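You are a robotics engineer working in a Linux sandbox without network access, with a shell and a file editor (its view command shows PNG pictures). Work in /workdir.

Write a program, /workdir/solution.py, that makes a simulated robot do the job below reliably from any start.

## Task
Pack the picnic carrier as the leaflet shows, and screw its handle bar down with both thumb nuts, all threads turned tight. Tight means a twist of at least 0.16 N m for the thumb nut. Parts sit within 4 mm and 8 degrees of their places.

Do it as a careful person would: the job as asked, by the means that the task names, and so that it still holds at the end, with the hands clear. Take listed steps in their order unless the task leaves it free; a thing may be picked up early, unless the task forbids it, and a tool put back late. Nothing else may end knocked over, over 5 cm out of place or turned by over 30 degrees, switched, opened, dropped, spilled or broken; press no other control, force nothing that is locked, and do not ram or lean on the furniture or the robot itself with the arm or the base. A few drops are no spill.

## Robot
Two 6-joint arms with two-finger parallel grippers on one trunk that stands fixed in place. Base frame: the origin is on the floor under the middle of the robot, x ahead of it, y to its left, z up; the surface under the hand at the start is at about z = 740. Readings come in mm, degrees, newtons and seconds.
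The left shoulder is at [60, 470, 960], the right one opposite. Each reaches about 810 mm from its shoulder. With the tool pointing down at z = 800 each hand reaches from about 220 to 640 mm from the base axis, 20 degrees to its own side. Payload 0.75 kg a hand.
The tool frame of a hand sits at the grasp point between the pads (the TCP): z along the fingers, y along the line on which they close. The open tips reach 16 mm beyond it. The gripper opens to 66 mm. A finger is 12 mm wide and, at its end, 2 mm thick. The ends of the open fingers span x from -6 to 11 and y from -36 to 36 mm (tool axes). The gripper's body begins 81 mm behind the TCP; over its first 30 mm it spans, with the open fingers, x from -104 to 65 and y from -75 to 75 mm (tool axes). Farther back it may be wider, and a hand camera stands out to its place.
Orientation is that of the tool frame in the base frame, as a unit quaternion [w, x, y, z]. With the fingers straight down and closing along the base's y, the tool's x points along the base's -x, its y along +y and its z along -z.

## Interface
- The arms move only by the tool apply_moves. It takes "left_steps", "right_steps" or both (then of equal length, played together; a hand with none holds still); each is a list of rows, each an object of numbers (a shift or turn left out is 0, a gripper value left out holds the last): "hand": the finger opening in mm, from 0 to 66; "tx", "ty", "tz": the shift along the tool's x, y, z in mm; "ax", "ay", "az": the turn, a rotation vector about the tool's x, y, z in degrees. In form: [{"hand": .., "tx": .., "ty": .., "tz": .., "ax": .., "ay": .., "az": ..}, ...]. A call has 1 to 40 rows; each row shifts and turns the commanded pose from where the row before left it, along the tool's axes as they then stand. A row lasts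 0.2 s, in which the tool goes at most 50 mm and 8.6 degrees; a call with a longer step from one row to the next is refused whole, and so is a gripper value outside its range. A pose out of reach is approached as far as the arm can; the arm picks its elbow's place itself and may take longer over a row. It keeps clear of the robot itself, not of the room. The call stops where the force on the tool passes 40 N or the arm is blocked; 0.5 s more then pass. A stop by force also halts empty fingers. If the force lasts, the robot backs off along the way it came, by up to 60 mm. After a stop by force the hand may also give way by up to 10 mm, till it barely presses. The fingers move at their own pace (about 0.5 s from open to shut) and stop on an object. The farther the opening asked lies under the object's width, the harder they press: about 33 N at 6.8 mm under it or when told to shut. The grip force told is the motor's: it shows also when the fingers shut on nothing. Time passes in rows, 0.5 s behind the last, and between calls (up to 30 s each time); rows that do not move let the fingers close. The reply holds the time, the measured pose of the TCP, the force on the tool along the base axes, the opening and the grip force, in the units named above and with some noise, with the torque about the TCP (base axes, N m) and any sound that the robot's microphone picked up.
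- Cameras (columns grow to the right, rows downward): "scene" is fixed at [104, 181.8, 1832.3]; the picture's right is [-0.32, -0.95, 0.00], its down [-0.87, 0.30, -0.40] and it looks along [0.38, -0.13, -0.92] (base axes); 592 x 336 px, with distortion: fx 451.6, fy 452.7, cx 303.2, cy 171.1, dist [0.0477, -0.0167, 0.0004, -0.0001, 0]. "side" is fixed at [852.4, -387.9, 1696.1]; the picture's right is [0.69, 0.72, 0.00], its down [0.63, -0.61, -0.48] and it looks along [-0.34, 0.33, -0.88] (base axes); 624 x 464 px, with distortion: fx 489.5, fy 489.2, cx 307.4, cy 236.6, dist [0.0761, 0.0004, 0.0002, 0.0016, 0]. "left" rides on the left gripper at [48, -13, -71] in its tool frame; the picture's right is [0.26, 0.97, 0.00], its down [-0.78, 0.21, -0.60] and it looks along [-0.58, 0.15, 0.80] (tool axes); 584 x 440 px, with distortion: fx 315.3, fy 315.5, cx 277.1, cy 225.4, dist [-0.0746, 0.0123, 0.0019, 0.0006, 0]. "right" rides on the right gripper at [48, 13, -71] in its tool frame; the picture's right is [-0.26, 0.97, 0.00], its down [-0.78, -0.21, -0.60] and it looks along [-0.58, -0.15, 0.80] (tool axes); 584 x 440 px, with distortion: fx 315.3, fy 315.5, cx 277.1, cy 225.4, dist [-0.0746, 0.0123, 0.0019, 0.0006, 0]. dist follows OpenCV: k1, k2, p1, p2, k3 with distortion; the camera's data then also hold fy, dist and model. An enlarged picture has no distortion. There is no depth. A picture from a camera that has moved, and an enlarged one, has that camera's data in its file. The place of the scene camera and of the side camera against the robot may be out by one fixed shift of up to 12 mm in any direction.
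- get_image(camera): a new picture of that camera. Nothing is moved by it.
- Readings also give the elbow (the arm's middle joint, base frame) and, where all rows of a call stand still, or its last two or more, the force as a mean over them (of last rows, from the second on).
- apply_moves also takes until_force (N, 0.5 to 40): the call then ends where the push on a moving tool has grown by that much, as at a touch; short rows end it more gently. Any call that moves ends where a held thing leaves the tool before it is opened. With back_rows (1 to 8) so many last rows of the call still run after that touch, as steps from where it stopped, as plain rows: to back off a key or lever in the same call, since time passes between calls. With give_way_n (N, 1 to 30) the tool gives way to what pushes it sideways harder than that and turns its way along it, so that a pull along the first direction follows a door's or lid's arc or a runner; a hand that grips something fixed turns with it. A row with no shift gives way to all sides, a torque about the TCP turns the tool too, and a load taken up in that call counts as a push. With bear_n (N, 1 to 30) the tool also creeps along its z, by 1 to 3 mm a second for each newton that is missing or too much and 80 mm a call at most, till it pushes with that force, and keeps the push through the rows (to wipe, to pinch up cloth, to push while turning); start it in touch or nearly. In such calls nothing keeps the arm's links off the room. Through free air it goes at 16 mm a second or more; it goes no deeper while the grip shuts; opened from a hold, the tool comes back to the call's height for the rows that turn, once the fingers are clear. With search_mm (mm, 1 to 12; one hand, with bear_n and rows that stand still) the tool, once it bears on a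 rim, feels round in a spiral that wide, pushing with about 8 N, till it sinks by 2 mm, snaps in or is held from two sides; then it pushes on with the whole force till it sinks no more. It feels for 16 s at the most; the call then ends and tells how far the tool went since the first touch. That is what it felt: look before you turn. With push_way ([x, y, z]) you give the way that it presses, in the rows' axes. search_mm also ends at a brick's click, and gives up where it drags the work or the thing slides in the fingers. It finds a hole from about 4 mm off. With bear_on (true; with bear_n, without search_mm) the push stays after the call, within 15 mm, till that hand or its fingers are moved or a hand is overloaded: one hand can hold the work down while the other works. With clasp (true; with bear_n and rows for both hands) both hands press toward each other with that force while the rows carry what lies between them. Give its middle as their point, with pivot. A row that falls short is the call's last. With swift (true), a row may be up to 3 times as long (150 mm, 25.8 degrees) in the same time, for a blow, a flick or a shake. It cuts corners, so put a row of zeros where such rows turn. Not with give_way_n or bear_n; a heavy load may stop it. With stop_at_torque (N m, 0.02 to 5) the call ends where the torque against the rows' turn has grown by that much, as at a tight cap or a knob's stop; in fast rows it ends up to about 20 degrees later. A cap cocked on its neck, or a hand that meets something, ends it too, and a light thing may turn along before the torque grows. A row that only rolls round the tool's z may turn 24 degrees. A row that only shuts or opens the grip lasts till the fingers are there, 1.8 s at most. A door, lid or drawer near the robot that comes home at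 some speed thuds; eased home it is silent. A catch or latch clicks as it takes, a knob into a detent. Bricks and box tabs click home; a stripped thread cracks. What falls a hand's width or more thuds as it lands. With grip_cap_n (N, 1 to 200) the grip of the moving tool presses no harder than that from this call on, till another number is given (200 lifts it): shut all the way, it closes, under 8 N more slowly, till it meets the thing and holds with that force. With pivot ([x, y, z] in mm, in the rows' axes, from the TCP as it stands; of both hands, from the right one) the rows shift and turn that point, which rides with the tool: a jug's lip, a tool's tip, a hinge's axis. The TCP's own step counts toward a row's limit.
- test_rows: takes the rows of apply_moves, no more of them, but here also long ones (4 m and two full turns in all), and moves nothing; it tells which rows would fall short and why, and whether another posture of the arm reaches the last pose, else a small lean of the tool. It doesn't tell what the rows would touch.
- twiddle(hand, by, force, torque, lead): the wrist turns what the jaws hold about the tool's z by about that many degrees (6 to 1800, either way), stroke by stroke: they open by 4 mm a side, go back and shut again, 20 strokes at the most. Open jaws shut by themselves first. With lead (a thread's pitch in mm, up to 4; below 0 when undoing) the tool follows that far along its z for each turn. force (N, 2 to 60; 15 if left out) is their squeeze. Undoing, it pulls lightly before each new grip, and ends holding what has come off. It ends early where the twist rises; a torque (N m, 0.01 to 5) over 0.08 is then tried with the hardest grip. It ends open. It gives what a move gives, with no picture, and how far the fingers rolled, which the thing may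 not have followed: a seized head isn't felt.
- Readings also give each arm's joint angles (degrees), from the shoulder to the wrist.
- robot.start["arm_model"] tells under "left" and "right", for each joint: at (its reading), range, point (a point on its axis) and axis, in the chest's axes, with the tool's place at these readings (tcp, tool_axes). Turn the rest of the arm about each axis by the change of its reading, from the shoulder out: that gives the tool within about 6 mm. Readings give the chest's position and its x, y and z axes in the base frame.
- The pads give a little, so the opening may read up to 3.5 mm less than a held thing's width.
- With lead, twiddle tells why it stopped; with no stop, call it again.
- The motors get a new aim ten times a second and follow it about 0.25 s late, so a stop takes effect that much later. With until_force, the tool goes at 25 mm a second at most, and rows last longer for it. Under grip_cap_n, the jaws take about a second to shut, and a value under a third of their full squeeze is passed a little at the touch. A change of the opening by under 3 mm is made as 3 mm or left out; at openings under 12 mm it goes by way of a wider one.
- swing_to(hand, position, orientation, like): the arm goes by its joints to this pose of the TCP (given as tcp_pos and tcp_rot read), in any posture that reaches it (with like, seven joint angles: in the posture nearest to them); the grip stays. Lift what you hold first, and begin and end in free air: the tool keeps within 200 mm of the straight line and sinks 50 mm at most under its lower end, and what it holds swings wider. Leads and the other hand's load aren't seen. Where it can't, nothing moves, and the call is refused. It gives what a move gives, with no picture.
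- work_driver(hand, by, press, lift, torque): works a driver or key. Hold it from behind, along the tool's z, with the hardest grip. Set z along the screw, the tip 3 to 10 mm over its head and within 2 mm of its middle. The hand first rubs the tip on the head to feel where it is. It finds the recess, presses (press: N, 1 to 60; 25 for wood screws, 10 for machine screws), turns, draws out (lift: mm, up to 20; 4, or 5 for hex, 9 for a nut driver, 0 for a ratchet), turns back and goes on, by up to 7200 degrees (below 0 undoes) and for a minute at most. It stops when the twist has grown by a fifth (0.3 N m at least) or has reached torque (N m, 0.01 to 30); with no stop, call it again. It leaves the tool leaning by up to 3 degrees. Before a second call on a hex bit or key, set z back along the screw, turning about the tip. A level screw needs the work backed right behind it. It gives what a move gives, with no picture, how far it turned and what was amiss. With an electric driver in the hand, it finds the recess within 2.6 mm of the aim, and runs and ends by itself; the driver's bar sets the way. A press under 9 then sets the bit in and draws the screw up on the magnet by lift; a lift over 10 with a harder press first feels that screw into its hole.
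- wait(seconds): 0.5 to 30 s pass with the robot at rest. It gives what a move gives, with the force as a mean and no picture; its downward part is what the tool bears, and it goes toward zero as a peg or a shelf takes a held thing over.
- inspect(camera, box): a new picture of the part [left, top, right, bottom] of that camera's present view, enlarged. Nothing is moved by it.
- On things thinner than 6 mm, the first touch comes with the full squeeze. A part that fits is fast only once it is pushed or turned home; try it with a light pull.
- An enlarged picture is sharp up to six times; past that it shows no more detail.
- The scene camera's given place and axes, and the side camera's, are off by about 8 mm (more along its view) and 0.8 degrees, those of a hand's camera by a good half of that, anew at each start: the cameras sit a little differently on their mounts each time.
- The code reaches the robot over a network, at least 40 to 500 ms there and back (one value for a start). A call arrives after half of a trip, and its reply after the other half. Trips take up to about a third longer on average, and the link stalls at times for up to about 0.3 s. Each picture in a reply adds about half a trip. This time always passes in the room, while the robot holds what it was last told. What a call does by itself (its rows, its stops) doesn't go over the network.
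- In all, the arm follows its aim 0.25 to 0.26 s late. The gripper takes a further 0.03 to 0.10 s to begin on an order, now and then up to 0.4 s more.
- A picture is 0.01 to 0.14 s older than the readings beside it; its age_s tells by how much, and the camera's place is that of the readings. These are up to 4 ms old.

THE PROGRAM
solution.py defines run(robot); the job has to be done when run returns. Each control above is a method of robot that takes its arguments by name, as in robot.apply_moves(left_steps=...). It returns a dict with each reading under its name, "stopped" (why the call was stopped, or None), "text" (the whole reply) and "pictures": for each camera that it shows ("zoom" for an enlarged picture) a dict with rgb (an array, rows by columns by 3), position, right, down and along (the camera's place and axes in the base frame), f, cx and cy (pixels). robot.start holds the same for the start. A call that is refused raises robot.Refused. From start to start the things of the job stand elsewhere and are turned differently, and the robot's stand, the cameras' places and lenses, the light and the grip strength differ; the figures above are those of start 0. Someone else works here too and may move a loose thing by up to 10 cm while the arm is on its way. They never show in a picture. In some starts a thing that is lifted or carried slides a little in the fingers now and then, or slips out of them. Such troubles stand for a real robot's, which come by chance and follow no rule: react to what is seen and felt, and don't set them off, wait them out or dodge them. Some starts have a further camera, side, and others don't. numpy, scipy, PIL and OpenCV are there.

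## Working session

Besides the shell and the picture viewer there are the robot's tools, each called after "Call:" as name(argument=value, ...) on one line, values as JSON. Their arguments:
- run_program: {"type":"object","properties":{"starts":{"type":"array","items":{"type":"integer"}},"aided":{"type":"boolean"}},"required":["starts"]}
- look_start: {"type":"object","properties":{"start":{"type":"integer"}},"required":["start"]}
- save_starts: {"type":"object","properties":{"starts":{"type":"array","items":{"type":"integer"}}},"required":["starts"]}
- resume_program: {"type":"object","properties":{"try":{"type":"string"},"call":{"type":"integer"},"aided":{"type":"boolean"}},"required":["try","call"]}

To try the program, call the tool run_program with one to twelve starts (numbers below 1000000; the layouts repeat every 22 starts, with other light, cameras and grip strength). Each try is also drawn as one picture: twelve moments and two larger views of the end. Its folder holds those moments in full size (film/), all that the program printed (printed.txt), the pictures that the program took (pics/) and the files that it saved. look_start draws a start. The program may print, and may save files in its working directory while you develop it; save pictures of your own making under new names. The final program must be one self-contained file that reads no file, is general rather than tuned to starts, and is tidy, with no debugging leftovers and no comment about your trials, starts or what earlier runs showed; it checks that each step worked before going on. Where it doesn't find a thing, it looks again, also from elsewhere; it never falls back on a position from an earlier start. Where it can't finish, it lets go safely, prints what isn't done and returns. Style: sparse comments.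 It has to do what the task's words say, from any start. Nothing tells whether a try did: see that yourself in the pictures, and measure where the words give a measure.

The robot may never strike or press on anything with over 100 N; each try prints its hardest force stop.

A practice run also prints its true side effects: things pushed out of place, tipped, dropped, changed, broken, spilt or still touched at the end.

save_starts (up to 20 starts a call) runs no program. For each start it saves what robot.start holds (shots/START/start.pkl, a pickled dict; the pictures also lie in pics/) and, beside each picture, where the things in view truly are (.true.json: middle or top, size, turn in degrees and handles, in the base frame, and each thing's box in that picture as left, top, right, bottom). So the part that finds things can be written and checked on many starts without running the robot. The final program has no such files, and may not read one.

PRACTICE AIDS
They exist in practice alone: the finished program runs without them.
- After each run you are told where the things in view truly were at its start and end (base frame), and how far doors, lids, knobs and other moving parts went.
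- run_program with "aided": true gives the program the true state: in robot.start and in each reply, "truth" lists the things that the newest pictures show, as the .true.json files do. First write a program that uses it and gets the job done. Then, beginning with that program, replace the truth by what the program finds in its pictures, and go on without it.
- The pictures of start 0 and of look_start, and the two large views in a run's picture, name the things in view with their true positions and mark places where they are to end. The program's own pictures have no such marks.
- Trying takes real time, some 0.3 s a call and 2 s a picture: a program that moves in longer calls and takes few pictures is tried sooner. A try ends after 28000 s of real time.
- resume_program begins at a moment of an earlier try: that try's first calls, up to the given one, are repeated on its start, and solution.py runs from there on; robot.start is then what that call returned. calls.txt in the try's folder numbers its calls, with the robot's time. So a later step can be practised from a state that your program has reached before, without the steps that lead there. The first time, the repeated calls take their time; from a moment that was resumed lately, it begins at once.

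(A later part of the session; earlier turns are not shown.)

```bash
cd /workdir; cat src/h_job.py; diff -r src src_058
```

```text
AIMS = [(0, 0), (0, 0), (1.5, 0), (-1.5, 0), (0, 1.5), (0, -1.5), (0, 0)]


def seated(kind, miss, play=np.inf):
    """Whether a part that misses its seat by so much is all the way in. A shallow foot must be in on all sides."""
    if kind in SHALLOW:
        return norm(miss[:2]) < play and miss[2] + 50 * np.radians(np.abs(miss[3:5]).max()) < 2.7
    return norm(miss[:2]) < play and miss[2] < 4 and norm(miss[3:5]) < 7


class Job(Cell):
    """The leaflet's steps."""

    def undone(self):
        return [part.name for part in self.parts if part.seat is None or (part.kind == 'nut' and not part.tight)]

    def prepare(self):
        for arm in self.arms:
            arm.sync()
        self.persist(self.search, [self.frame, self.leaflet])
        self.persist(self.calibrate, 5)
        self.leaflet.lost = True
        self.persist(self.search, [self.leaflet] + self.parts)
        self.measure_desk()
        checkpoint(self, 'surveyed') #D

    def measure_desk(self):
        """The table is sure to reach as far as the things on it do."""
        rims = np.vstack([put(thing.T, thing.footprint)[:, :2] for thing in self.things()])
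        self.desk = np.array([rims.min(0), rims.max(0)])

    def place_frame(self):
        """Bring the frame to where the hands reach all of it."""
        station = choose_station(self.arms, self.desk, self.frame, self.things(self.frame))
        trace('station', self.frame.T[:2, 3], yaw_of(self.frame.T), '->', station[:2, 3], yaw_of(station)) #D
        start = self.frame.T
        for _ in range(16):
            if self.persist(self.work_towards, station):
                break
        if self.frame.T is not start:
            self.persist(self.calibrate, 3)

    def work_towards(self, station):
        """Clear one part, or move the frame. True when nothing is left to do."""
        left = offset(station, self.frame.T)
        arrived = norm(left[:2]) < 8 and abs(left[5]) < 4
        path = slide_path(self.frame.T, self.frame.T if arrived else station, 25)
        choices = [choice for name, seats in STEPS for choice in self.clearings(name, seats, path)]
        transfer, part = min(choices, key=lambda choice: choice[0].cost, default=(None, None))
        if transfer and transfer.arm:
            trace('clear', part.name, transfer.cost, part.T[:2, 3], '->', transfer.T[:2, 3]) #D
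            self.shift(part, transfer)
            return False
        for _, part in choices:
            hemmed = taking_costs(self.arms, part, self.things()).min() == np.inf
            if hemmed and (arrived or in_the_way(path, part)) and self.make_room(part):
                return False
        if not arrived:
            self.carry_frame(path)
        return arrived

    def clearings(self, name, seats, path):
        """Transfers for the parts of this name that are in the frame's way, or from where the packed carrier bars their way."""
        parts = [part for part in self.parts if part.name == name]
        kind, carrier = parts[0].kind, np.vstack([TRUNK, self.leaflet.crown, put(path[-1], carrier_before(name))])
        swept = np.vstack([put(T, self.frame.footprint) for T in path])
        targets = [Reach(self.arms, kind, path[-1] @ pose(seat + Z * FITS[kind].early), carrier, True) for seat in seats]
        direct = {(part, target): relay(Reach(self.arms, kind, part.T, carrier), target).cost
                  for part in parts for target in targets}
        order = min(itertools.permutations(parts), key=lambda order: sum(min(direct[pair], 30) for pair in zip(order, targets)))
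        for part, target in zip(order, targets):
            cost, now = np.inf if in_the_way(path, part) else direct[part, target], self.points(part)
            if cost > target.cost.min() + REGRIP + 3:
                spots, stop_cost = free_spots(part, self.desk, now, swept)
                early, late = (Reach(self.arms, kind, spots, points) for points in (now, np.vstack([now, carrier])))
                transfer = relay(Reach(self.arms, kind, part.T, now), target, [late, early, early], stop_cost, 1)
                if transfer.cost + 3 <= cost:
                    yield transfer, part

    def carry_frame(self, path):
        """Pinch the frame and take it, just off the table, as far along the path as one grip allows."""
        frame = self.frame
        cost = np.maximum.accumulate(strains(self.arms, 'frame', path)[..., 0]) + of_grips('frame', 'cost')[:, 0]
        cost += np.linspace(25, 0, len(path))[:, None, None]
        cost[:4] = np.inf
        posts = put(inv(frame.T), frame.crown[frame.crown[:, 2] > TABLE + 40])
        for k in np.argsort(cost, None):
            end, a, row = np.unravel_index(k, cost.shape)
            arm, grip = self.arms[a], grips_on('frame')[row, 0]
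            if cost.flat[k] == np.inf:
                raise Trouble('no hand can move the frame')
            others = posts[norm(posts[:, :2] - put(grip.G, grip.pad)[:2], axis=1) > 30]
            if all(tightness(T @ grip.G, grip.opening, np.vstack([self.points(frame), put(T, others)])) < 1
                   for T in path[:end + 1]):
                break
        trace('carry', arm.side, row, end, cost.flat[k]) #D
        self.take(arm, frame, grip)
        start, hover = frame.T, 0
        while put(grip.G, grip.pad)[2] < 100 and frame.T[2, 3] < start[2, 3] + 2.5 and hover < 25:
            hover += 5
            arm.follow([arm.joints(shifted(start, hover * Z) @ inv(frame.held))], learn=False)
        trace('  lifted', hover, offset(frame.T, start)) #D
        way = np.array([shifted(T, hover * Z) @ inv(frame.held) for T in slide_path(start, path[end], 40)])
        arm.follow(timed(arm, arm.joints(way), 50.0), learn=False)
        lag = offset(path[end], frame.T) * [1, 1, 0, 0, 0, 1]
        lead = nudged(path[end], lag.clip(-15, 15)) @ inv(frame.held)
        arm.follow(arm.line(shifted(lead, hover * Z), 30, way[-1]), learn=False)
        trace('  carried', lag, offset(frame.T, path[end]), arm.gap) #D
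        arm.move(resting('frame', frame.T) @ inv(frame.held), 15, learn=False)
        self.let_go(arm)
        frame.T = resting('frame', frame.T)
        self.spot(arm.look(), frame)

    def seat_for(self, kind, seat):
        """The seat's pose in the frame's axes, as near to its place as the tier or flask under it allows."""
        under = [part for part in self.packed() if part.kind in ('tier', 'flask') and norm(part.seat[:2, 3] - seat[:2]) < 10]
        if not under:
            return pose(seat)
        below = max(under, key=lambda part: part.seat[2, 3])
        top, play = put(below.seat, Z * below.height)[:2], 0.3 if kind == 'divider' else 0.7
        yaw = wrap(yaw_of(below.seat), 90) if below.kind == 'tier' else 0
        return level((*np.clip(seat[:2], top - play, top + play), seat[2]), yaw - np.clip(yaw, -0.4, 0.4))

    def fetch(self, name, seats):
        """Take one of the loose parts of this name so that it can go on one of the seats."""
        kind = name.split()[-1]
        ends = np.array([self.frame.T @ shifted(self.seat_for(kind, seat), FITS[kind].early * Z) for seat in seats])
        for _ in range(5):
            choices = []
            for part in (part for part in self.parts if part.name == name and part.seat is None):
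                points = self.points(part)
                source, target = Reach(self.arms, kind, part.T, points), Reach(self.arms, kind, ends, points, True)
                transfer = relay(source, target)
                if transfer.cost > source.taking_costs().min() + target.cost.min() + REGRIP:
                    spots, stop_cost = free_spots(part, self.desk, points, self.frame.crown)
                    transfer = relay(source, target, [Reach(self.arms, kind, spots, points)] * 3, stop_cost)
                choices.append((transfer, part))
            transfer, part = min(choices, key=lambda choice: choice[0].cost)
            trace('fetch', name, transfer.cost, transfer.stops, transfer.arm and transfer.T[:2, 3]) #D
            if not transfer.arm and not part.shaken:
                part.lose()
                raise Again(f'no grip takes the {name} where it seems to be')
            if not transfer.arm or transfer.stops:
                self.advance(part, transfer)
            else:
                if kind in SHALLOW:
                    # In the hand, this part hides the carrier.
                    self.travel(transfer.arm, shifted(transfer.T @ transfer.leave.G, 50 * Z), 66)
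                    self.see_carrier(transfer.arm, transfer.arm.look())
                self.take(transfer.arm, part, transfer.take)
                return transfer.arm, seats[norm(ends - transfer.T, axis=(1, 2)).argmin()], transfer.leave
        raise Again(f'no grip takes the {name} to its place')

    def observe(self, arm, S=None):
        """Measure the load and the carrier. Given a seat, make sure that this hold still takes the load there."""
        view, fit = self.see_load(arm)
        if fit.score < 0.2 and fit.count > 40:
            raise Again(f'the {arm.load.name} can not be made out in the fingers')
        self.see_carrier(arm, view)
        if S is not None:
            self.check_hold(arm, S)

    def check_hold(self, arm, S):
        part = arm.load
        askew = tilt_of(inv(part.grip.G @ part.held)) > (7 if part.kind == 'nut' else 12)
        tool = self.frame.T @ shifted(S, FITS[part.kind].early * Z) @ inv(part.held)
        if askew or rise_of_hand(tool, arm.gap, self.points(part), -1) or strain(arm, tool) == np.inf:
            trace('  askew', askew, rise_of_hand(tool, arm.gap, self.points(part), -1), strain(arm, tool)) #D
            raise Again(f'the {part.name} has slid too far in the fingers')

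    def pack(self, name, seats):
        """Put one part of this name on one of the seats."""
        arm, seat, grip = self.fetch(name, seats)
        part, S = arm.load, self.seat_for(arm.load.kind, seat)
        S = S @ level((0, 0, 0), yaw_of(grip.G @ inv(part.grip.G)))
        if part.kind == 'nut':
            self.start_nut(arm, S)
        else:
            self.insert(arm, S)
        self.let_go(arm)
        self.confirm(arm, part, S)

    def insert(self, arm, S):
        """Lower the load onto the seat S, wiggling as it enters."""
        part, (depth, early, probe, sways, twist), drift = arm.load, FITS[arm.load.kind], np.zeros(2)

        def goal(up, aside=(0, 0), yaw=0.0):
            return self.frame.T @ shifted(S, (*aside, up)) @ level((0, 0, 0), yaw) @ inv(part.held)

        above = goal(depth + 15)
        self.travel(arm, shifted(above, Z * rise_of(arm, arm.joints(above), arm.gap, self.points(part), 18, part)))
        self.observe(arm, S)
        if arm.T[2, 3] > above[2, 3] + 25:
            arm.move(goal(depth + 15), 70)
        for attempt, aim in enumerate(AIMS):
            aside = aim - drift / 2
            arm.move(goal(depth + 5), 40)
            self.observe(arm, S)
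            if part.kind == 'bar':
                self.watch_bar(arm)
            arm.move(goal(depth + 2.5, aside), 20)
            arm.settle(goal(depth + 2.5, aside), 0.6, part.held[:3, 3])
            trace('  aligned', offset(arm.T @ part.held, goal(0) @ part.held)) #D
            bottom = early or (0.5 if part.kind == 'cup' else -3)
            low = max(depth - probe, bottom)
            heights = np.linspace(depth + 2, low, int(3 * (depth + 2 - low)) + 1)
            wiggle = []
            for k, up in enumerate(heights):
                size, a = min(k, len(heights) - 1 - k, 4) / 4, k * np.pi / 4
                sway = size * sways[attempt > 0] * np.array([np.cos(a), np.sin(a)])
                wiggle.append(goal(up, aside + sway, size * twist * np.sin(0.83 * a)))
            arm.follow(arm.joints(np.array(wiggle)), learn=False)
            trace('  wiggled', low, offset(arm.T @ part.held, goal(0) @ part.held)) #D
            if low > bottom and (inv(self.frame.T @ S) @ part.T)[2, 3] < low + probe / 2 + 1:
                arm.move(goal(bottom), 20, learn=False)
            self.observe(arm)
            miss = offset(inv(self.frame.T) @ part.T, S)
            trace('  bottom', miss) #D
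            # The depth of a shallow foot is hard to see while it is held; at the last try, a look after letting go decides.
            likely = attempt == len(AIMS) - 1 and part.kind in SHALLOW and miss[2] < 6
            if likely or seated(part.kind, miss - np.r_[early * Z, 0, 0, 0]):
                arm.move(goal(miss[2] + 0.8), 15, learn=False)
                arm.settle(goal(miss[2] + 0.8), 0.7, part.held[:3, 3], 2 * (part.kind in ('tier', 'lid', 'cup')))
                if (inv(self.frame.T @ S) @ part.T)[2, 3] > miss[2] + 2.5:
                    arm.move(goal(miss[2] - 0.5), 15, learn=False)
                trace('  centred', offset(inv(self.frame.T) @ part.T, S)) #D
                return
            drift = np.clip(miss[:2] - aside, -4, 4)
            arm.move(shifted(arm.T, Z * (depth + 5 - miss[2])), 20, learn=False)
            self.check_hold(arm, S)
            arm.restate()
        raise Again(f'the {part.name} does not go in')

    def watch_bar(self, arm):
        """The hand's camera can't see the bar's ends, so a fixed camera tells how they stand to the studs."""
        bar, corners = arm.load, np.r_[np.eye(3), -np.eye(3)] * [70, 60, 20]
        for camera in sorted(self.cameras):
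            boxes = [self.cameras[camera].box_round(put(self.frame.T, corners + [x, 0, 180])) for x in (POST - 20, 20 - POST)]
            views = [self.fixed_view(camera, box) for box in boxes]
            bar.T = arm.T @ bar.held
            if self.register(views, np.array([3, 3, 3, 0.4, 0.4, 0.4])):
                self.cameras[camera].T = views[0].T
                sights = [(self.furnish(view, bar), bar.shape) for view in views]
                fits = {x: Fit(sights, bar.T @ pose((x, 0, 0)), np.array([3, 3, 1, 1, 1, 1]), None, WIDE)
                        for x in range(-56, 57, 4)}
                fit = fits[max(fits, key=lambda x: fits[x].count * (fits[x].score - 0.3) - abs(x) / 2)]
                trace('  bars', ' '.join(f'{f.score:.2f}/{f.count}/{(inv(bar.T) @ f.T)[0, 3]:.1f}' for f in fits.values()), show='bar2', view=sights[1][0], items=[(bar.shape, fit.T)]) #D
                trace('  bar', camera, fit.score, fit.count, offset(inv(self.frame.T) @ fit.T, inv(self.frame.T) @ bar.T), np.diag(fit.doubt) ** .5, show='bar', view=self.furnish(views[0], bar), items=[(bar.shape, fit.T)]) #D
                if fit.score > 0.3 and np.diag(fit.doubt)[:2].max() < 0.8 ** 2:
                    bar.T, bar.held = fit.T, inv(arm.T) @ fit.T
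                    return

    def confirm(self, arm, part, S):
        """Look whether the part that was let go sits on the seat S."""
        view = arm.look()
        part.T = self.frame.T @ S @ level((0, 0, 8 * (part.kind == 'nut')), yaw_of(inv(self.frame.T @ S) @ part.T))
        self.see_carrier(arm, view)
        finder = Finder(self.furnish(view, part))
        fit = finder.rate(part, Fit([(finder.view, part.shape)], part.T, np.array([3, 3, 4, 2, 2, 3]), None, WIDE), True)
        miss = offset(inv(self.frame.T) @ fit.T, S)
        trace('RESULT', part.name, fit.merit, fit.score, miss, show='result', view=finder.view, items=[(part.shape, fit.T)]) #D
        part.T = fit.T
        if part.kind in SHALLOW:
            return self.examine(part, S)
        if fit.merit < 0.12:
            part.lose()
            raise Again(f'the {part.name} did not stay')
        if part.kind != 'nut' and not seated(part.kind, miss, 3.2):
            raise Again(f'the {part.name} does not sit right')
        part.seat = inv(self.frame.T) @ fit.T

    def examine(self, part, S):
        """A shallow foot may ride on the rim below it. Close views from three sides tell whether it sits in the seat S."""
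        T, above = self.frame.T @ S, [other for other in self.packed() if other.kind == 'divider' and part.name == 'green tier']
        views, was, part.seat = self.close_views(part, T), part.T, None
        for view in views:
            self.register([view], np.array([2, 2, 1.5, 0.3, 0.3, 0.6]))
        finders = [Finder(self.furnish(view, part)) for view in views]
        starts = [was, T] + [T @ pose(p) for p in circle(5, 3, 4)]
        merit, part.T = max((consensus(finders, part, start) for start in starts), key=lambda fit: fit[0])
        miss = offset(inv(self.frame.T) @ part.T, S)
        miss[5] = wrap(miss[5], 90)
        for finder in finders: trace('EXAMINED', part.name, merit, miss, show='exam', view=finder.view, items=[(part.shape, part.T)]) #D
        if merit > 0.17 and seated(part.kind, miss, 3.2):
            part.seat = nudged(S, miss * [1, 1, 0, 0, 0, 1])
            return
        for other in above:
            other.seat = None
        if merit < 0.17:
            part.lose()
        raise Again(f'the {part.name} does not sit right')

    def check_stack(self):
        """Make sure that the tiers have not been knocked askew. The topmost part tells."""
        stack = [part for part in self.packed() if part.kind in SHALLOW]
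        if stack and not any(part.kind == 'bar' for part in self.packed()):
            self.examine(stack[-1], stack[-1].seat)

    def put_right(self, part):
        """A nut that is found on a stud stays there."""
        x, y, z = put(inv(self.frame.T), part.T[:3, 3])
        if part.kind == 'nut' and np.hypot(abs(x) - POST, y) < 10 and z > POST_TOP and tilt_of(part.T) < 10:
            part.seat = pose((np.sign(x) * POST, 0, POST_TOP + 16.5))
        else:
            super().put_right(part)

    def recover(self):
        super().recover()
        self.check_stack()

    def over_stud(self, arm, S, up, roll, held):
        """The tool pose that has a nut, sitting at held in the fingers, up over the seat S with the wrist at this roll."""
        T = level(put(self.frame.T @ S, up * Z))
        return T @ level((0, 0, 0), arm.joints(T @ inv(held))[5] - roll) @ inv(held)

    def start_nut(self, arm, S):
        """Set the held nut on its stud and turn it until the thread has it."""
        nut, depth = arm.load, FITS['nut'].depth

        def goal(up, roll=-130, aside=(0, 0)):
            return self.over_stud(arm, S @ pose((*aside, 0)), depth + up, roll, nut.held)

        self.travel(arm, goal(40))
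        self.observe(arm, S)
        for aside in AIMS:
            self.travel(arm, goal(25), margin=3.0)
            self.observe(arm, S)
            arm.move(goal(2, aside=aside), 30)
            arm.settle(goal(2, aside=aside), 0.5, nut.held[:3, 3])
            trace('  aligned', offset(inv(self.frame.T) @ arm.T @ nut.held, S)[:3]) #D
            turning = [goal(max(2 - k * 0.7, -5.5), -130 + 7.5 * k, aside) for k in range(38)]
            arm.follow(arm.joints(np.array(turning)), learn=False)
            self.observe(arm, S)
            miss = offset(inv(self.frame.T) @ nut.T, S)
            trace('  turned', miss[:3], arm.twist) #D
            low = arm.T
            if miss[2] > depth - 1.8 or norm(miss[:2]) > 3:
                # A light pull tells for sure whether the thread has it.
                arm.move(shifted(low, 10 * Z), 20, learn=False)
                trace('  pulled', offset(arm.T, low)[:3]) #D
            if arm.T[2, 3] < low[2, 3] + 4:
                return arm.move(low, 15, learn=False)
        raise Again('the nut does not start on its stud')

    def see_nut(self, arm, nut):
        """Correct the carrier's pose so that it is exact at this nut."""
        view = arm.look()
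        self.see_carrier(arm, view)
        fit = Fit([(view, nut.shape)], nut.T, np.array([2, 2, 0.7, 0.3, 0.3, 0.1]), None, WIDE)
        trace('  nut', fit.score, offset(fit.T, nut.T)[:3]) #D
        if fit.score > 0.25:
            self.set_frame(shifted(self.frame.T, offset(fit.T, nut.T)[:3] * [1, 1, 0]))

    def tighten(self, nut):
        """Run a started nut down, stroke by stroke, and turn it tight."""
        S = pose((np.sign(nut.seat[0, 3]) * POST, 0, POST_TOP + 10.5))
        centred, deep = (inv(Grip((0, 0, 9.5), 90, 0, 27, pad=(x, 0, 10)).G) for x in (0.5, 2.5))
        arm = min(self.arms, key=lambda arm: strain(arm, self.over_stud(arm, S, 5, 0, centred)))
        idle, up, home = [], nut.seat[2, 3] - S[2, 3], False
        self.travel(arm, self.over_stud(arm, S, up + 25, -140, centred), 44, margin=3.0)
        for _ in range(20):
            self.see_nut(arm, nut)
            tool = self.over_stud(arm, S, up, -60 if home else -145, deep if home else centred)
            arm.move(tool, 40)
            arm.settle(tool, 0.6, (0, 0, 10))
            trace('  before', offset(arm.T @ pose((0, 0, 10)), tool @ pose((0, 0, 10)))[:3]) #D
            # Fingers that snap shut would jolt the tiers about.
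            arm.fingers(0, grip_cap_n=6)
            trace('  soft', arm.gap) #D
            arm.fingers(0, grip_cap_n=200)
            trace('  grip', offset(arm.T, tool)[:3], arm.gap, 'up', up) #D
            if not 23 < arm.gap < 29:
                raise Again('the fingers miss the nut')
            # A hand that lags behind the sinking nut would lift the carrier.
            arm.follow([arm.joints(shifted(arm.T, -2 * Z))], learn=False)
            if home and self.twist_home(arm, np.median(idle) if idle else 0.15):
                nut.tight = True
                self.let_go(arm)
                return arm.sync()
            before = arm.q[5]
            if not home and arm.roll(290, 15.0, stop_at_torque=0.08):
                idle.append(arm.twist)
                up = max(up - 290 / 360, 0)
                trace('  stroke', arm.twist, arm.gap, arm.q[5]) #D
                # Fingertips that rest on the bar would walk off the nut as the wrist turns back.
                arm.follow([arm.q] * 3 + [arm.joints(shifted(arm.T, 6 * Z))], 44, False)
                arm.roll(-290)
            else:
                trace('  met', arm.twist, arm.gap, arm.q[5] - before) #D
                up, home = max(up - (arm.q[5] - before) / 360, 0), not home
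                arm.play([arm.aim, shifted(arm.aim, 10 * Z), shifted(arm.aim, 30 * Z)], 44)
                arm.sync()
                self.travel(arm, self.over_stud(arm, S, up + 25, -60 if home else -145, centred), margin=3.0)
            nut.seat = shifted(S, up * Z)
        raise Trouble('a nut does not come tight')

    def twist_home(self, arm, idle):
        """Turn on by small steps. True once the twist, less the wrist's own friction, is well over what is asked."""
        twists, gap = [0.0], arm.gap
        for _ in range(30):
            arm.roll(3.0 if twists[-1] < 0.08 else 1.0)
            twists.append(arm.twist - idle)
            if min(twists[-2:]) > 0.25 or arm.gap < gap - 2:
                break
        trace('  twists', idle, np.array(twists), gap, arm.gap) #D
        arm.roll(-2.0)
        return np.sort(twists)[-2] > 0.22

    def proceed(self):
        """Do the first of the leaflet's steps that is still open."""
        for nut in (part for part in self.packed() if part.kind == 'nut' and not part.tight):
            checkpoint(self, 'tighten') #D
            return self.tighten(nut)
        for name, seats in STEPS:
            taken = [part.seat[:2, 3] for part in self.packed() if part.name == name]
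            free = [seat for seat in seats if all(norm(p - seat[:2]) > 10 for p in taken)]
            if free:
                checkpoint(self, name) #D
                if name == 'bar':
                    self.check_stack()
                return self.pack(name, free)

    def work(self):
        self.prepare()
        self.place_frame()
        self.finish()

    def finish(self):
        for _ in range(30):
            self.persist(self.proceed)
            if not self.undone():
                return self.persist(self.park_both)
        raise Trouble('the parts do not stay in their places')
diff -r src/b_parts.py src_058/b_parts.py
111c111
<           'bar': [(111, 90)], 'tier': [(90, 0)], 'divider': [(90, 45)], 'lid': [(180, 0)]}
---
>           'bar': [(111, 90)], 'tier': [(90, 0)], 'divider': [(90, 45)]}
126c126
<     yaw = np.degrees(np.arctan2(T[1, 2], T[0, 2])) if abs(S[2, 2]) < 0.5 else yaw_of(T @ inv(S))
---
>     yaw = np.degrees(np.arctan2(T[1, 2], T[0, 2])) if abs(S[2, 2]) < 0.5 else yaw_of(T) * (S[2, 2] > 0)
162d161
<     'upturned lid': {'black': circle(6, 0, 12) + square(45, 0)},
diff -r src/c_wfinder.py src_058/c_wfinder.py
53c53
<         for colour, P in thing.marks(T):
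---
>         for colour, P in thing.marks.items():
94c94
<                              for colour, P in thing.marks(T)], 0)
---
>                              for colour, P in thing.marks.items()], 0)
diff -r src/f_plan.py src_058/f_plan.py
28a29
>         self.marks = {colour: np.array(P, float) for colour, P in MARKS[name].items()}
35,38d35
<     def marks(self, T):
<         marks = MARKS.get('upturned ' + self.name) if T[2, 2] < 0 else None
<         return [(colour, np.array(P, float)) for colour, P in (marks or MARKS[self.name]).items()]
< 
159,160d155
<     elif kind == 'fallen lid':
<         rows = [[Grip((49.4, 0, 5), bearing, 0, 10, room=32, cant=cant, ease=9)] for bearing, cant in ((180, 90), (0, -90))]
272c267
<                       for yaw in range(0, (thing.shape.period or 1) if stance[2, 2] > 0.99 else 360, 30)])
---
>                       for yaw in range(0, (thing.shape.period or 1) if stance[2, 2] > 0.5 else 360, 30)])
diff -r src/g_cell.py src_058/g_cell.py
316,319c316,318
<     def take(self, arm, thing, grip, skew=None):
<         """Given a skew, the fingers come on at an angle to the thing, which swings into the grip as it is lifted."""
<         was, G = thing.T, grip.G if skew is None else skew @ grip.G
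<         self.travel(arm, raised(arm, was @ G @ pose((15, 0, -85)), put(was @ G, grip.pad), self.points()), 66)
---
>     def take(self, arm, thing, grip):
>         was = thing.T
>         self.travel(arm, raised(arm, was @ grip.G @ pose((15, 0, -85)), put(was @ grip.G, grip.pad), self.points()), 66)
324,325c323
<         tool = thing.T @ G
<         up = -tool[:3, 2] if skew is not None else thing.T[:3, 2] if tilt_of(thing.T) < 45 else Z
---
>         tool, up = thing.T @ grip.G, thing.T[:3, 2] if tilt_of(thing.T) < 45 else Z
345,349d342
<         if skew is not None:
<             arm.fingers(0, grip_cap_n=8)
<             trace('  skew', arm.gap) #D
<             arm.move(shifted(tool, 70 * Z), 20, learn=False)
<             trace('  skew', arm.gap) #D
453,469d445
<     def turn_over(self, lid):
<         """Pinch the edge of a lid that rests on its knob, swing it round and let it go at a slant, knob uppermost."""
<         points, pivot, choices = self.points(lid), np.array([44, 0, 14]), []
<         spots, cost = free_spots(lid, self.desk, points, self.frame.crown, touching('lid', turn(Y * -45)))
<         target = Reach(self.arms, lid.state, spots, points)
<         target.add(3 * (cost - REGRIP) + norm(spots[:, :2, 3] - lid.T[:2, 3], axis=1) / 150)
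<         for yaw, angle in itertools.product(range(0, 360, 90), (0, 25, 45)):
<             T, skew = lid.T @ level((0, 0, 0), yaw), pose(pivot, turn(Y * angle)) @ pose(-pivot)
<             transfer = relay(Reach(self.arms, lid.state, T @ skew, points), target)
<             choices.append((transfer.cost + angle / 10, transfer, T, skew))
<         _, transfer, lid.T, skew = min(choices, key=lambda choice: choice[0])
<         trace('turn over', np.array([c[0] for c in choices]), transfer.arm and (transfer.arm.side, transfer.T[:3, 3])) #D
<         if not transfer.arm:
<             return self.advance(lid, transfer)
<         self.take(transfer.arm, lid, transfer.take, skew)
<         self.put_down(transfer.arm, transfer.T, transfer.leave)
< 
476,477c452,453
<             if fallen and part.state not in RIGHTING:
<                 (self.topple if part.kind in PUSHES else self.turn_over)(part)
---
>             if fallen and part.kind in PUSHES:
>                 self.topple(part)
```

```bash
cd /workdir; cat runs/061_start156/trace.txt | cut -c1-200; ls runs/061_start156 runs/061_start156/pics | head -120
```

```text
391 register 0.75 1096 [-0.36  0.48 -0.1  -0.01  0.03  0.01]
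391 search lid 0.74 [339.28 146.84 769.  ] 180.00
391   leads [(0.74, [339.0, 147.0, 769.0], 180), (0.84, [344.0, 149.0, 758.0], 176)]
403   study lid 0.72 [339.29 146.48 768.36] 179.93
403   study lid 0.72 [339.29 146.48 768.36] 179.93
403   study lid 0.72 [339.29 146.48 768.36] 179.93
403 searched
403 turn over [ inf  inf  inf  inf  inf  inf  inf  inf 5.69  inf  inf  inf] ('left', array([342.79, 190.  , 775.99]))
406 spot lid 0.62 0.65 [ 1.3   0.88 -0.05  0.01  0.01 -0.09] 1.01
409   near lid 0.65 0.58 190 [0.13 0.39 0.83 0.03 0.4  0.1 ]
412   skew 24.70
413   skew 11.80
415 took lid left tilt 90.00 gap 11.40 [-0.81  0.54 -0.66 -0.06 -0.12  0.05] q [-34.  66.  43. -29. 107.  49.]
418   held 0.59 249 [-0.84  0.39 -0.78  1.3   0.07 -0.02] gap 11.40
420   down [ 0.46 -0.33 -2.11 -0.04 -0.16 -0.1 ]
425 spot lid 0.61 0.77 [ 1.8  -1.73  0.11  0.02 -0.    0.17] 0.80
439 register 0.71 427 [-0.17 -0.29  0.06 -0.09 -0.07  0.04]
439 register 0.70 372 [ 0.13 -0.61 -0.41 -0.   -0.    0.14]
439 register 0.66 458 [-0.73 -0.23  0.71  0.1  -0.07  0.15]
439 EXAMINED pink tier 0.57 [ 0.05 -0.03 -0.55  0.06 -0.02 -0.02]
439 EXAMINED pink tier 0.57 [ 0.05 -0.03 -0.55  0.06 -0.02 -0.02]
439 EXAMINED pink tier 0.57 [ 0.05 -0.03 -0.55  0.06 -0.02 -0.02]
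===== 439 lid real 270
439 fetch lid 3.87 0 [354.8  -77.89]
443   carrier 0.74 336 [ 0.23  0.23  0.4   0.04 -0.08  0.11]
446 spot lid 0.56 0.67 [-0.5  -1.39  0.01  0.04  0.02 -0.3 ] 1.00
450   near lid 0.67 0.76 235 [ 0.35  1.26  0.94 -0.17  0.17  0.15]
454 took lid left tilt 20.00 gap 22.30 [ 0.92 -0.64 -0.18 -0.14  0.18 -0.36] q [-35.  41.  99. -32.  43. 106.]
455 STOP left stopped in row 6 (left hand): the held thing left the tool; the commanded pose is now the measured one
455 AGAIN the lid slipped from the hand
467 register 0.75 1092 [-0.31 -0.24 -0.14 -0.06  0.07 -0.12]
467 search lid 0.68 [367.93 145.1  740.  ] 0.00
467   leads [(0.68, [368.0, 145.0, 740.0], 0), (0.71, [371.0, 148.0, 730.0], 2)]
479   study lid 0.67 [367.57 143.77 740.52] 0.31
479   study lid 0.67 [367.57 143.77 740.52] 0.31
479   study lid 0.67 [367.57 143.77 740.52] 0.31
479 searched
493 register 0.71 450 [-0.27 -0.49 -0.09 -0.14 -0.   -0.07]
493 register 0.68 375 [-0.13 -1.14 -0.82 -0.02  0.06  0.07]
493 register 0.66 469 [-0.88 -0.56  0.39  0.05 -0.03  0.09]
493 EXAMINED pink tier 0.57 [ 0.04  0.02 -0.59  0.1   0.03 -0.02]
493 EXAMINED pink tier 0.57 [ 0.04  0.02 -0.59  0.1   0.03 -0.02]
493 EXAMINED pink tier 0.57 [ 0.04  0.02 -0.59  0.1   0.03 -0.02]
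===== 493 lid real 325
493 fetch lid 3.81 0 [354.8  -77.84]
497   carrier 0.76 324 [-0.04 -0.    0.    0.01  0.02  0.01]
500 spot lid 0.59 0.68 [-0.3  -0.99  0.04  0.04  0.02 -0.09] 1.00
503   near lid 0.68 0.74 233 [-0.06  1.04  0.79 -0.17  0.19  0.17]
507 took lid left tilt 20.00 gap 22.30 [ 0.72 -0.03  0.13 -0.09 -0.01  0.09] q [-38.  46.  89. -31.  44.  96.]
510   held 0.61 232 [ 1.24  0.24 -1.04  0.45 -0.05  0.58] gap 22.30
510   carrier hidden 0.00 0 [0. 0. 0. 0. 0. 0.]
513   held 0.69 235 [ 1.5   0.18 -1.14  0.5  -0.12  0.5 ] gap 22.30
513   carrier hidden 0.00 0 [0. 0. 0. 0. 0. 0.]
516   aligned [-0.02  0.27  7.55  0.05 -0.03  0.14]
517   wiggled -2 [-0.02  0.02  0.44 -0.33 -0.13 -0.22]
519   held 0.68 230 [ 1.6   0.02 -1.38  0.88 -0.21  0.74] gap 22.30
519   carrier hidden 0.00 0 [0. 0. 0. 0. 0. 0.]
519   bottom [ 0.34  0.2   0.91 -0.41 -0.24 -0.14]
521   centred [-0.61  0.42  2.34 -0.35  0.17 -0.16]
525   carrier 0.88 112 [-0.06 -0.01 -0.51  0.04  0.    0.09]
525 RESULT lid 0.73 0.84 [-0.36  0.83  0.84 -0.15 -0.28 -0.07]
538 register 0.64 745 [-0.32 -0.08  0.5  -0.1   0.03 -0.09]
538 register 0.66 552 [-0.39  0.02  0.16  0.14  0.02 -0.19]
538 register 0.70 439 [-0.89 -0.28  0.4   0.03 -0.05 -0.12]
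538 EXAMINED lid 0.53 [-0.49  0.95 -0.11  0.58  0.26  0.23]
538 EXAMINED lid 0.53 [-0.49  0.95 -0.11  0.58  0.26  0.23]
538 EXAMINED lid 0.53 [-0.49  0.95 -0.11  0.58  0.26  0.23]
runs/061_start156:
calls.txt
cp0439.pkl
cp0493.pkl
film
film.png
log.pkl
o0391_1reg.jpg
o0403_2study.jpg
o0403_3study.jpg
o0403_4study.jpg
o0403_5search.jpg
o0406_6spot.jpg
o0409_7near.jpg
o0418_8held.jpg
o0425_9spot.jpg
o0439_0reg.jpg
o0439_1reg.jpg
o0439_2reg.jpg
o0439_3exam.jpg
o0439_4exam.jpg
o0439_5exam.jpg
o0443_6carrier.jpg
o0446_7spot.jpg
o0450_8near.jpg
o0467_9reg.jpg
o0479_0study.jpg
o0479_1study.jpg
o0479_2study.jpg
o0479_3search.jpg
o0493_4reg.jpg
o0493_5reg.jpg
o0493_6reg.jpg
o0493_7exam.jpg
o0493_8exam.jpg
o0493_9exam.jpg
o0497_0carrier.jpg
o0500_1spot.jpg
o0503_2near.jpg
o0510_3held.jpg
o0513_4held.jpg
o0519_5held.jpg
o0525_6carrier.jpg
o0525_7result.jpg
o0538_0reg.jpg
o0538_1exam.jpg
o0538_2exam.jpg
o0538_3exam.jpg
o0538_8reg.jpg
o0538_9reg.jpg
pics
printed.txt
shots.pkl
solution.py
trace.txt

runs/061_start156/pics:
443_scene.json
443_scene.png
444_zoom.json
444_zoom.png
445_zoom.json
445_zoom.png
446_zoom.json
446_zoom.png
447_zoom.json
447_zoom.png
448_zoom.json
448_zoom.png
449_zoom.json
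449_zoom.png
450_zoom.json
450_zoom.png
451_zoom.json
451_zoom.png
452_zoom.json
452_zoom.png
455_left.json
455_left.png
456_zoom.json
456_zoom.png
459_left.json
459_left.png
460_zoom.json
460_zoom.png
463_left.json
463_left.png
464_zoom.json
464_zoom.png
468_left.json
468_left.png
471_left.json
471_left.png
480_left.json
480_left.png
487_left.json
487_left.png
492_right.json
492_right.png
493_zoom.json
493_zoom.png
496_right.json
496_right.png
497_zoom.json
497_zoom.png
501_right.json
501_right.png
502_zoom.json
502_zoom.png
506_left.json
506_left.png
509_left.json
509_left.png
514_left.json
514_left.png
522_scene.json
522_scene.png
523_zoom.json
523_zoom.png
524_zoom.json
```

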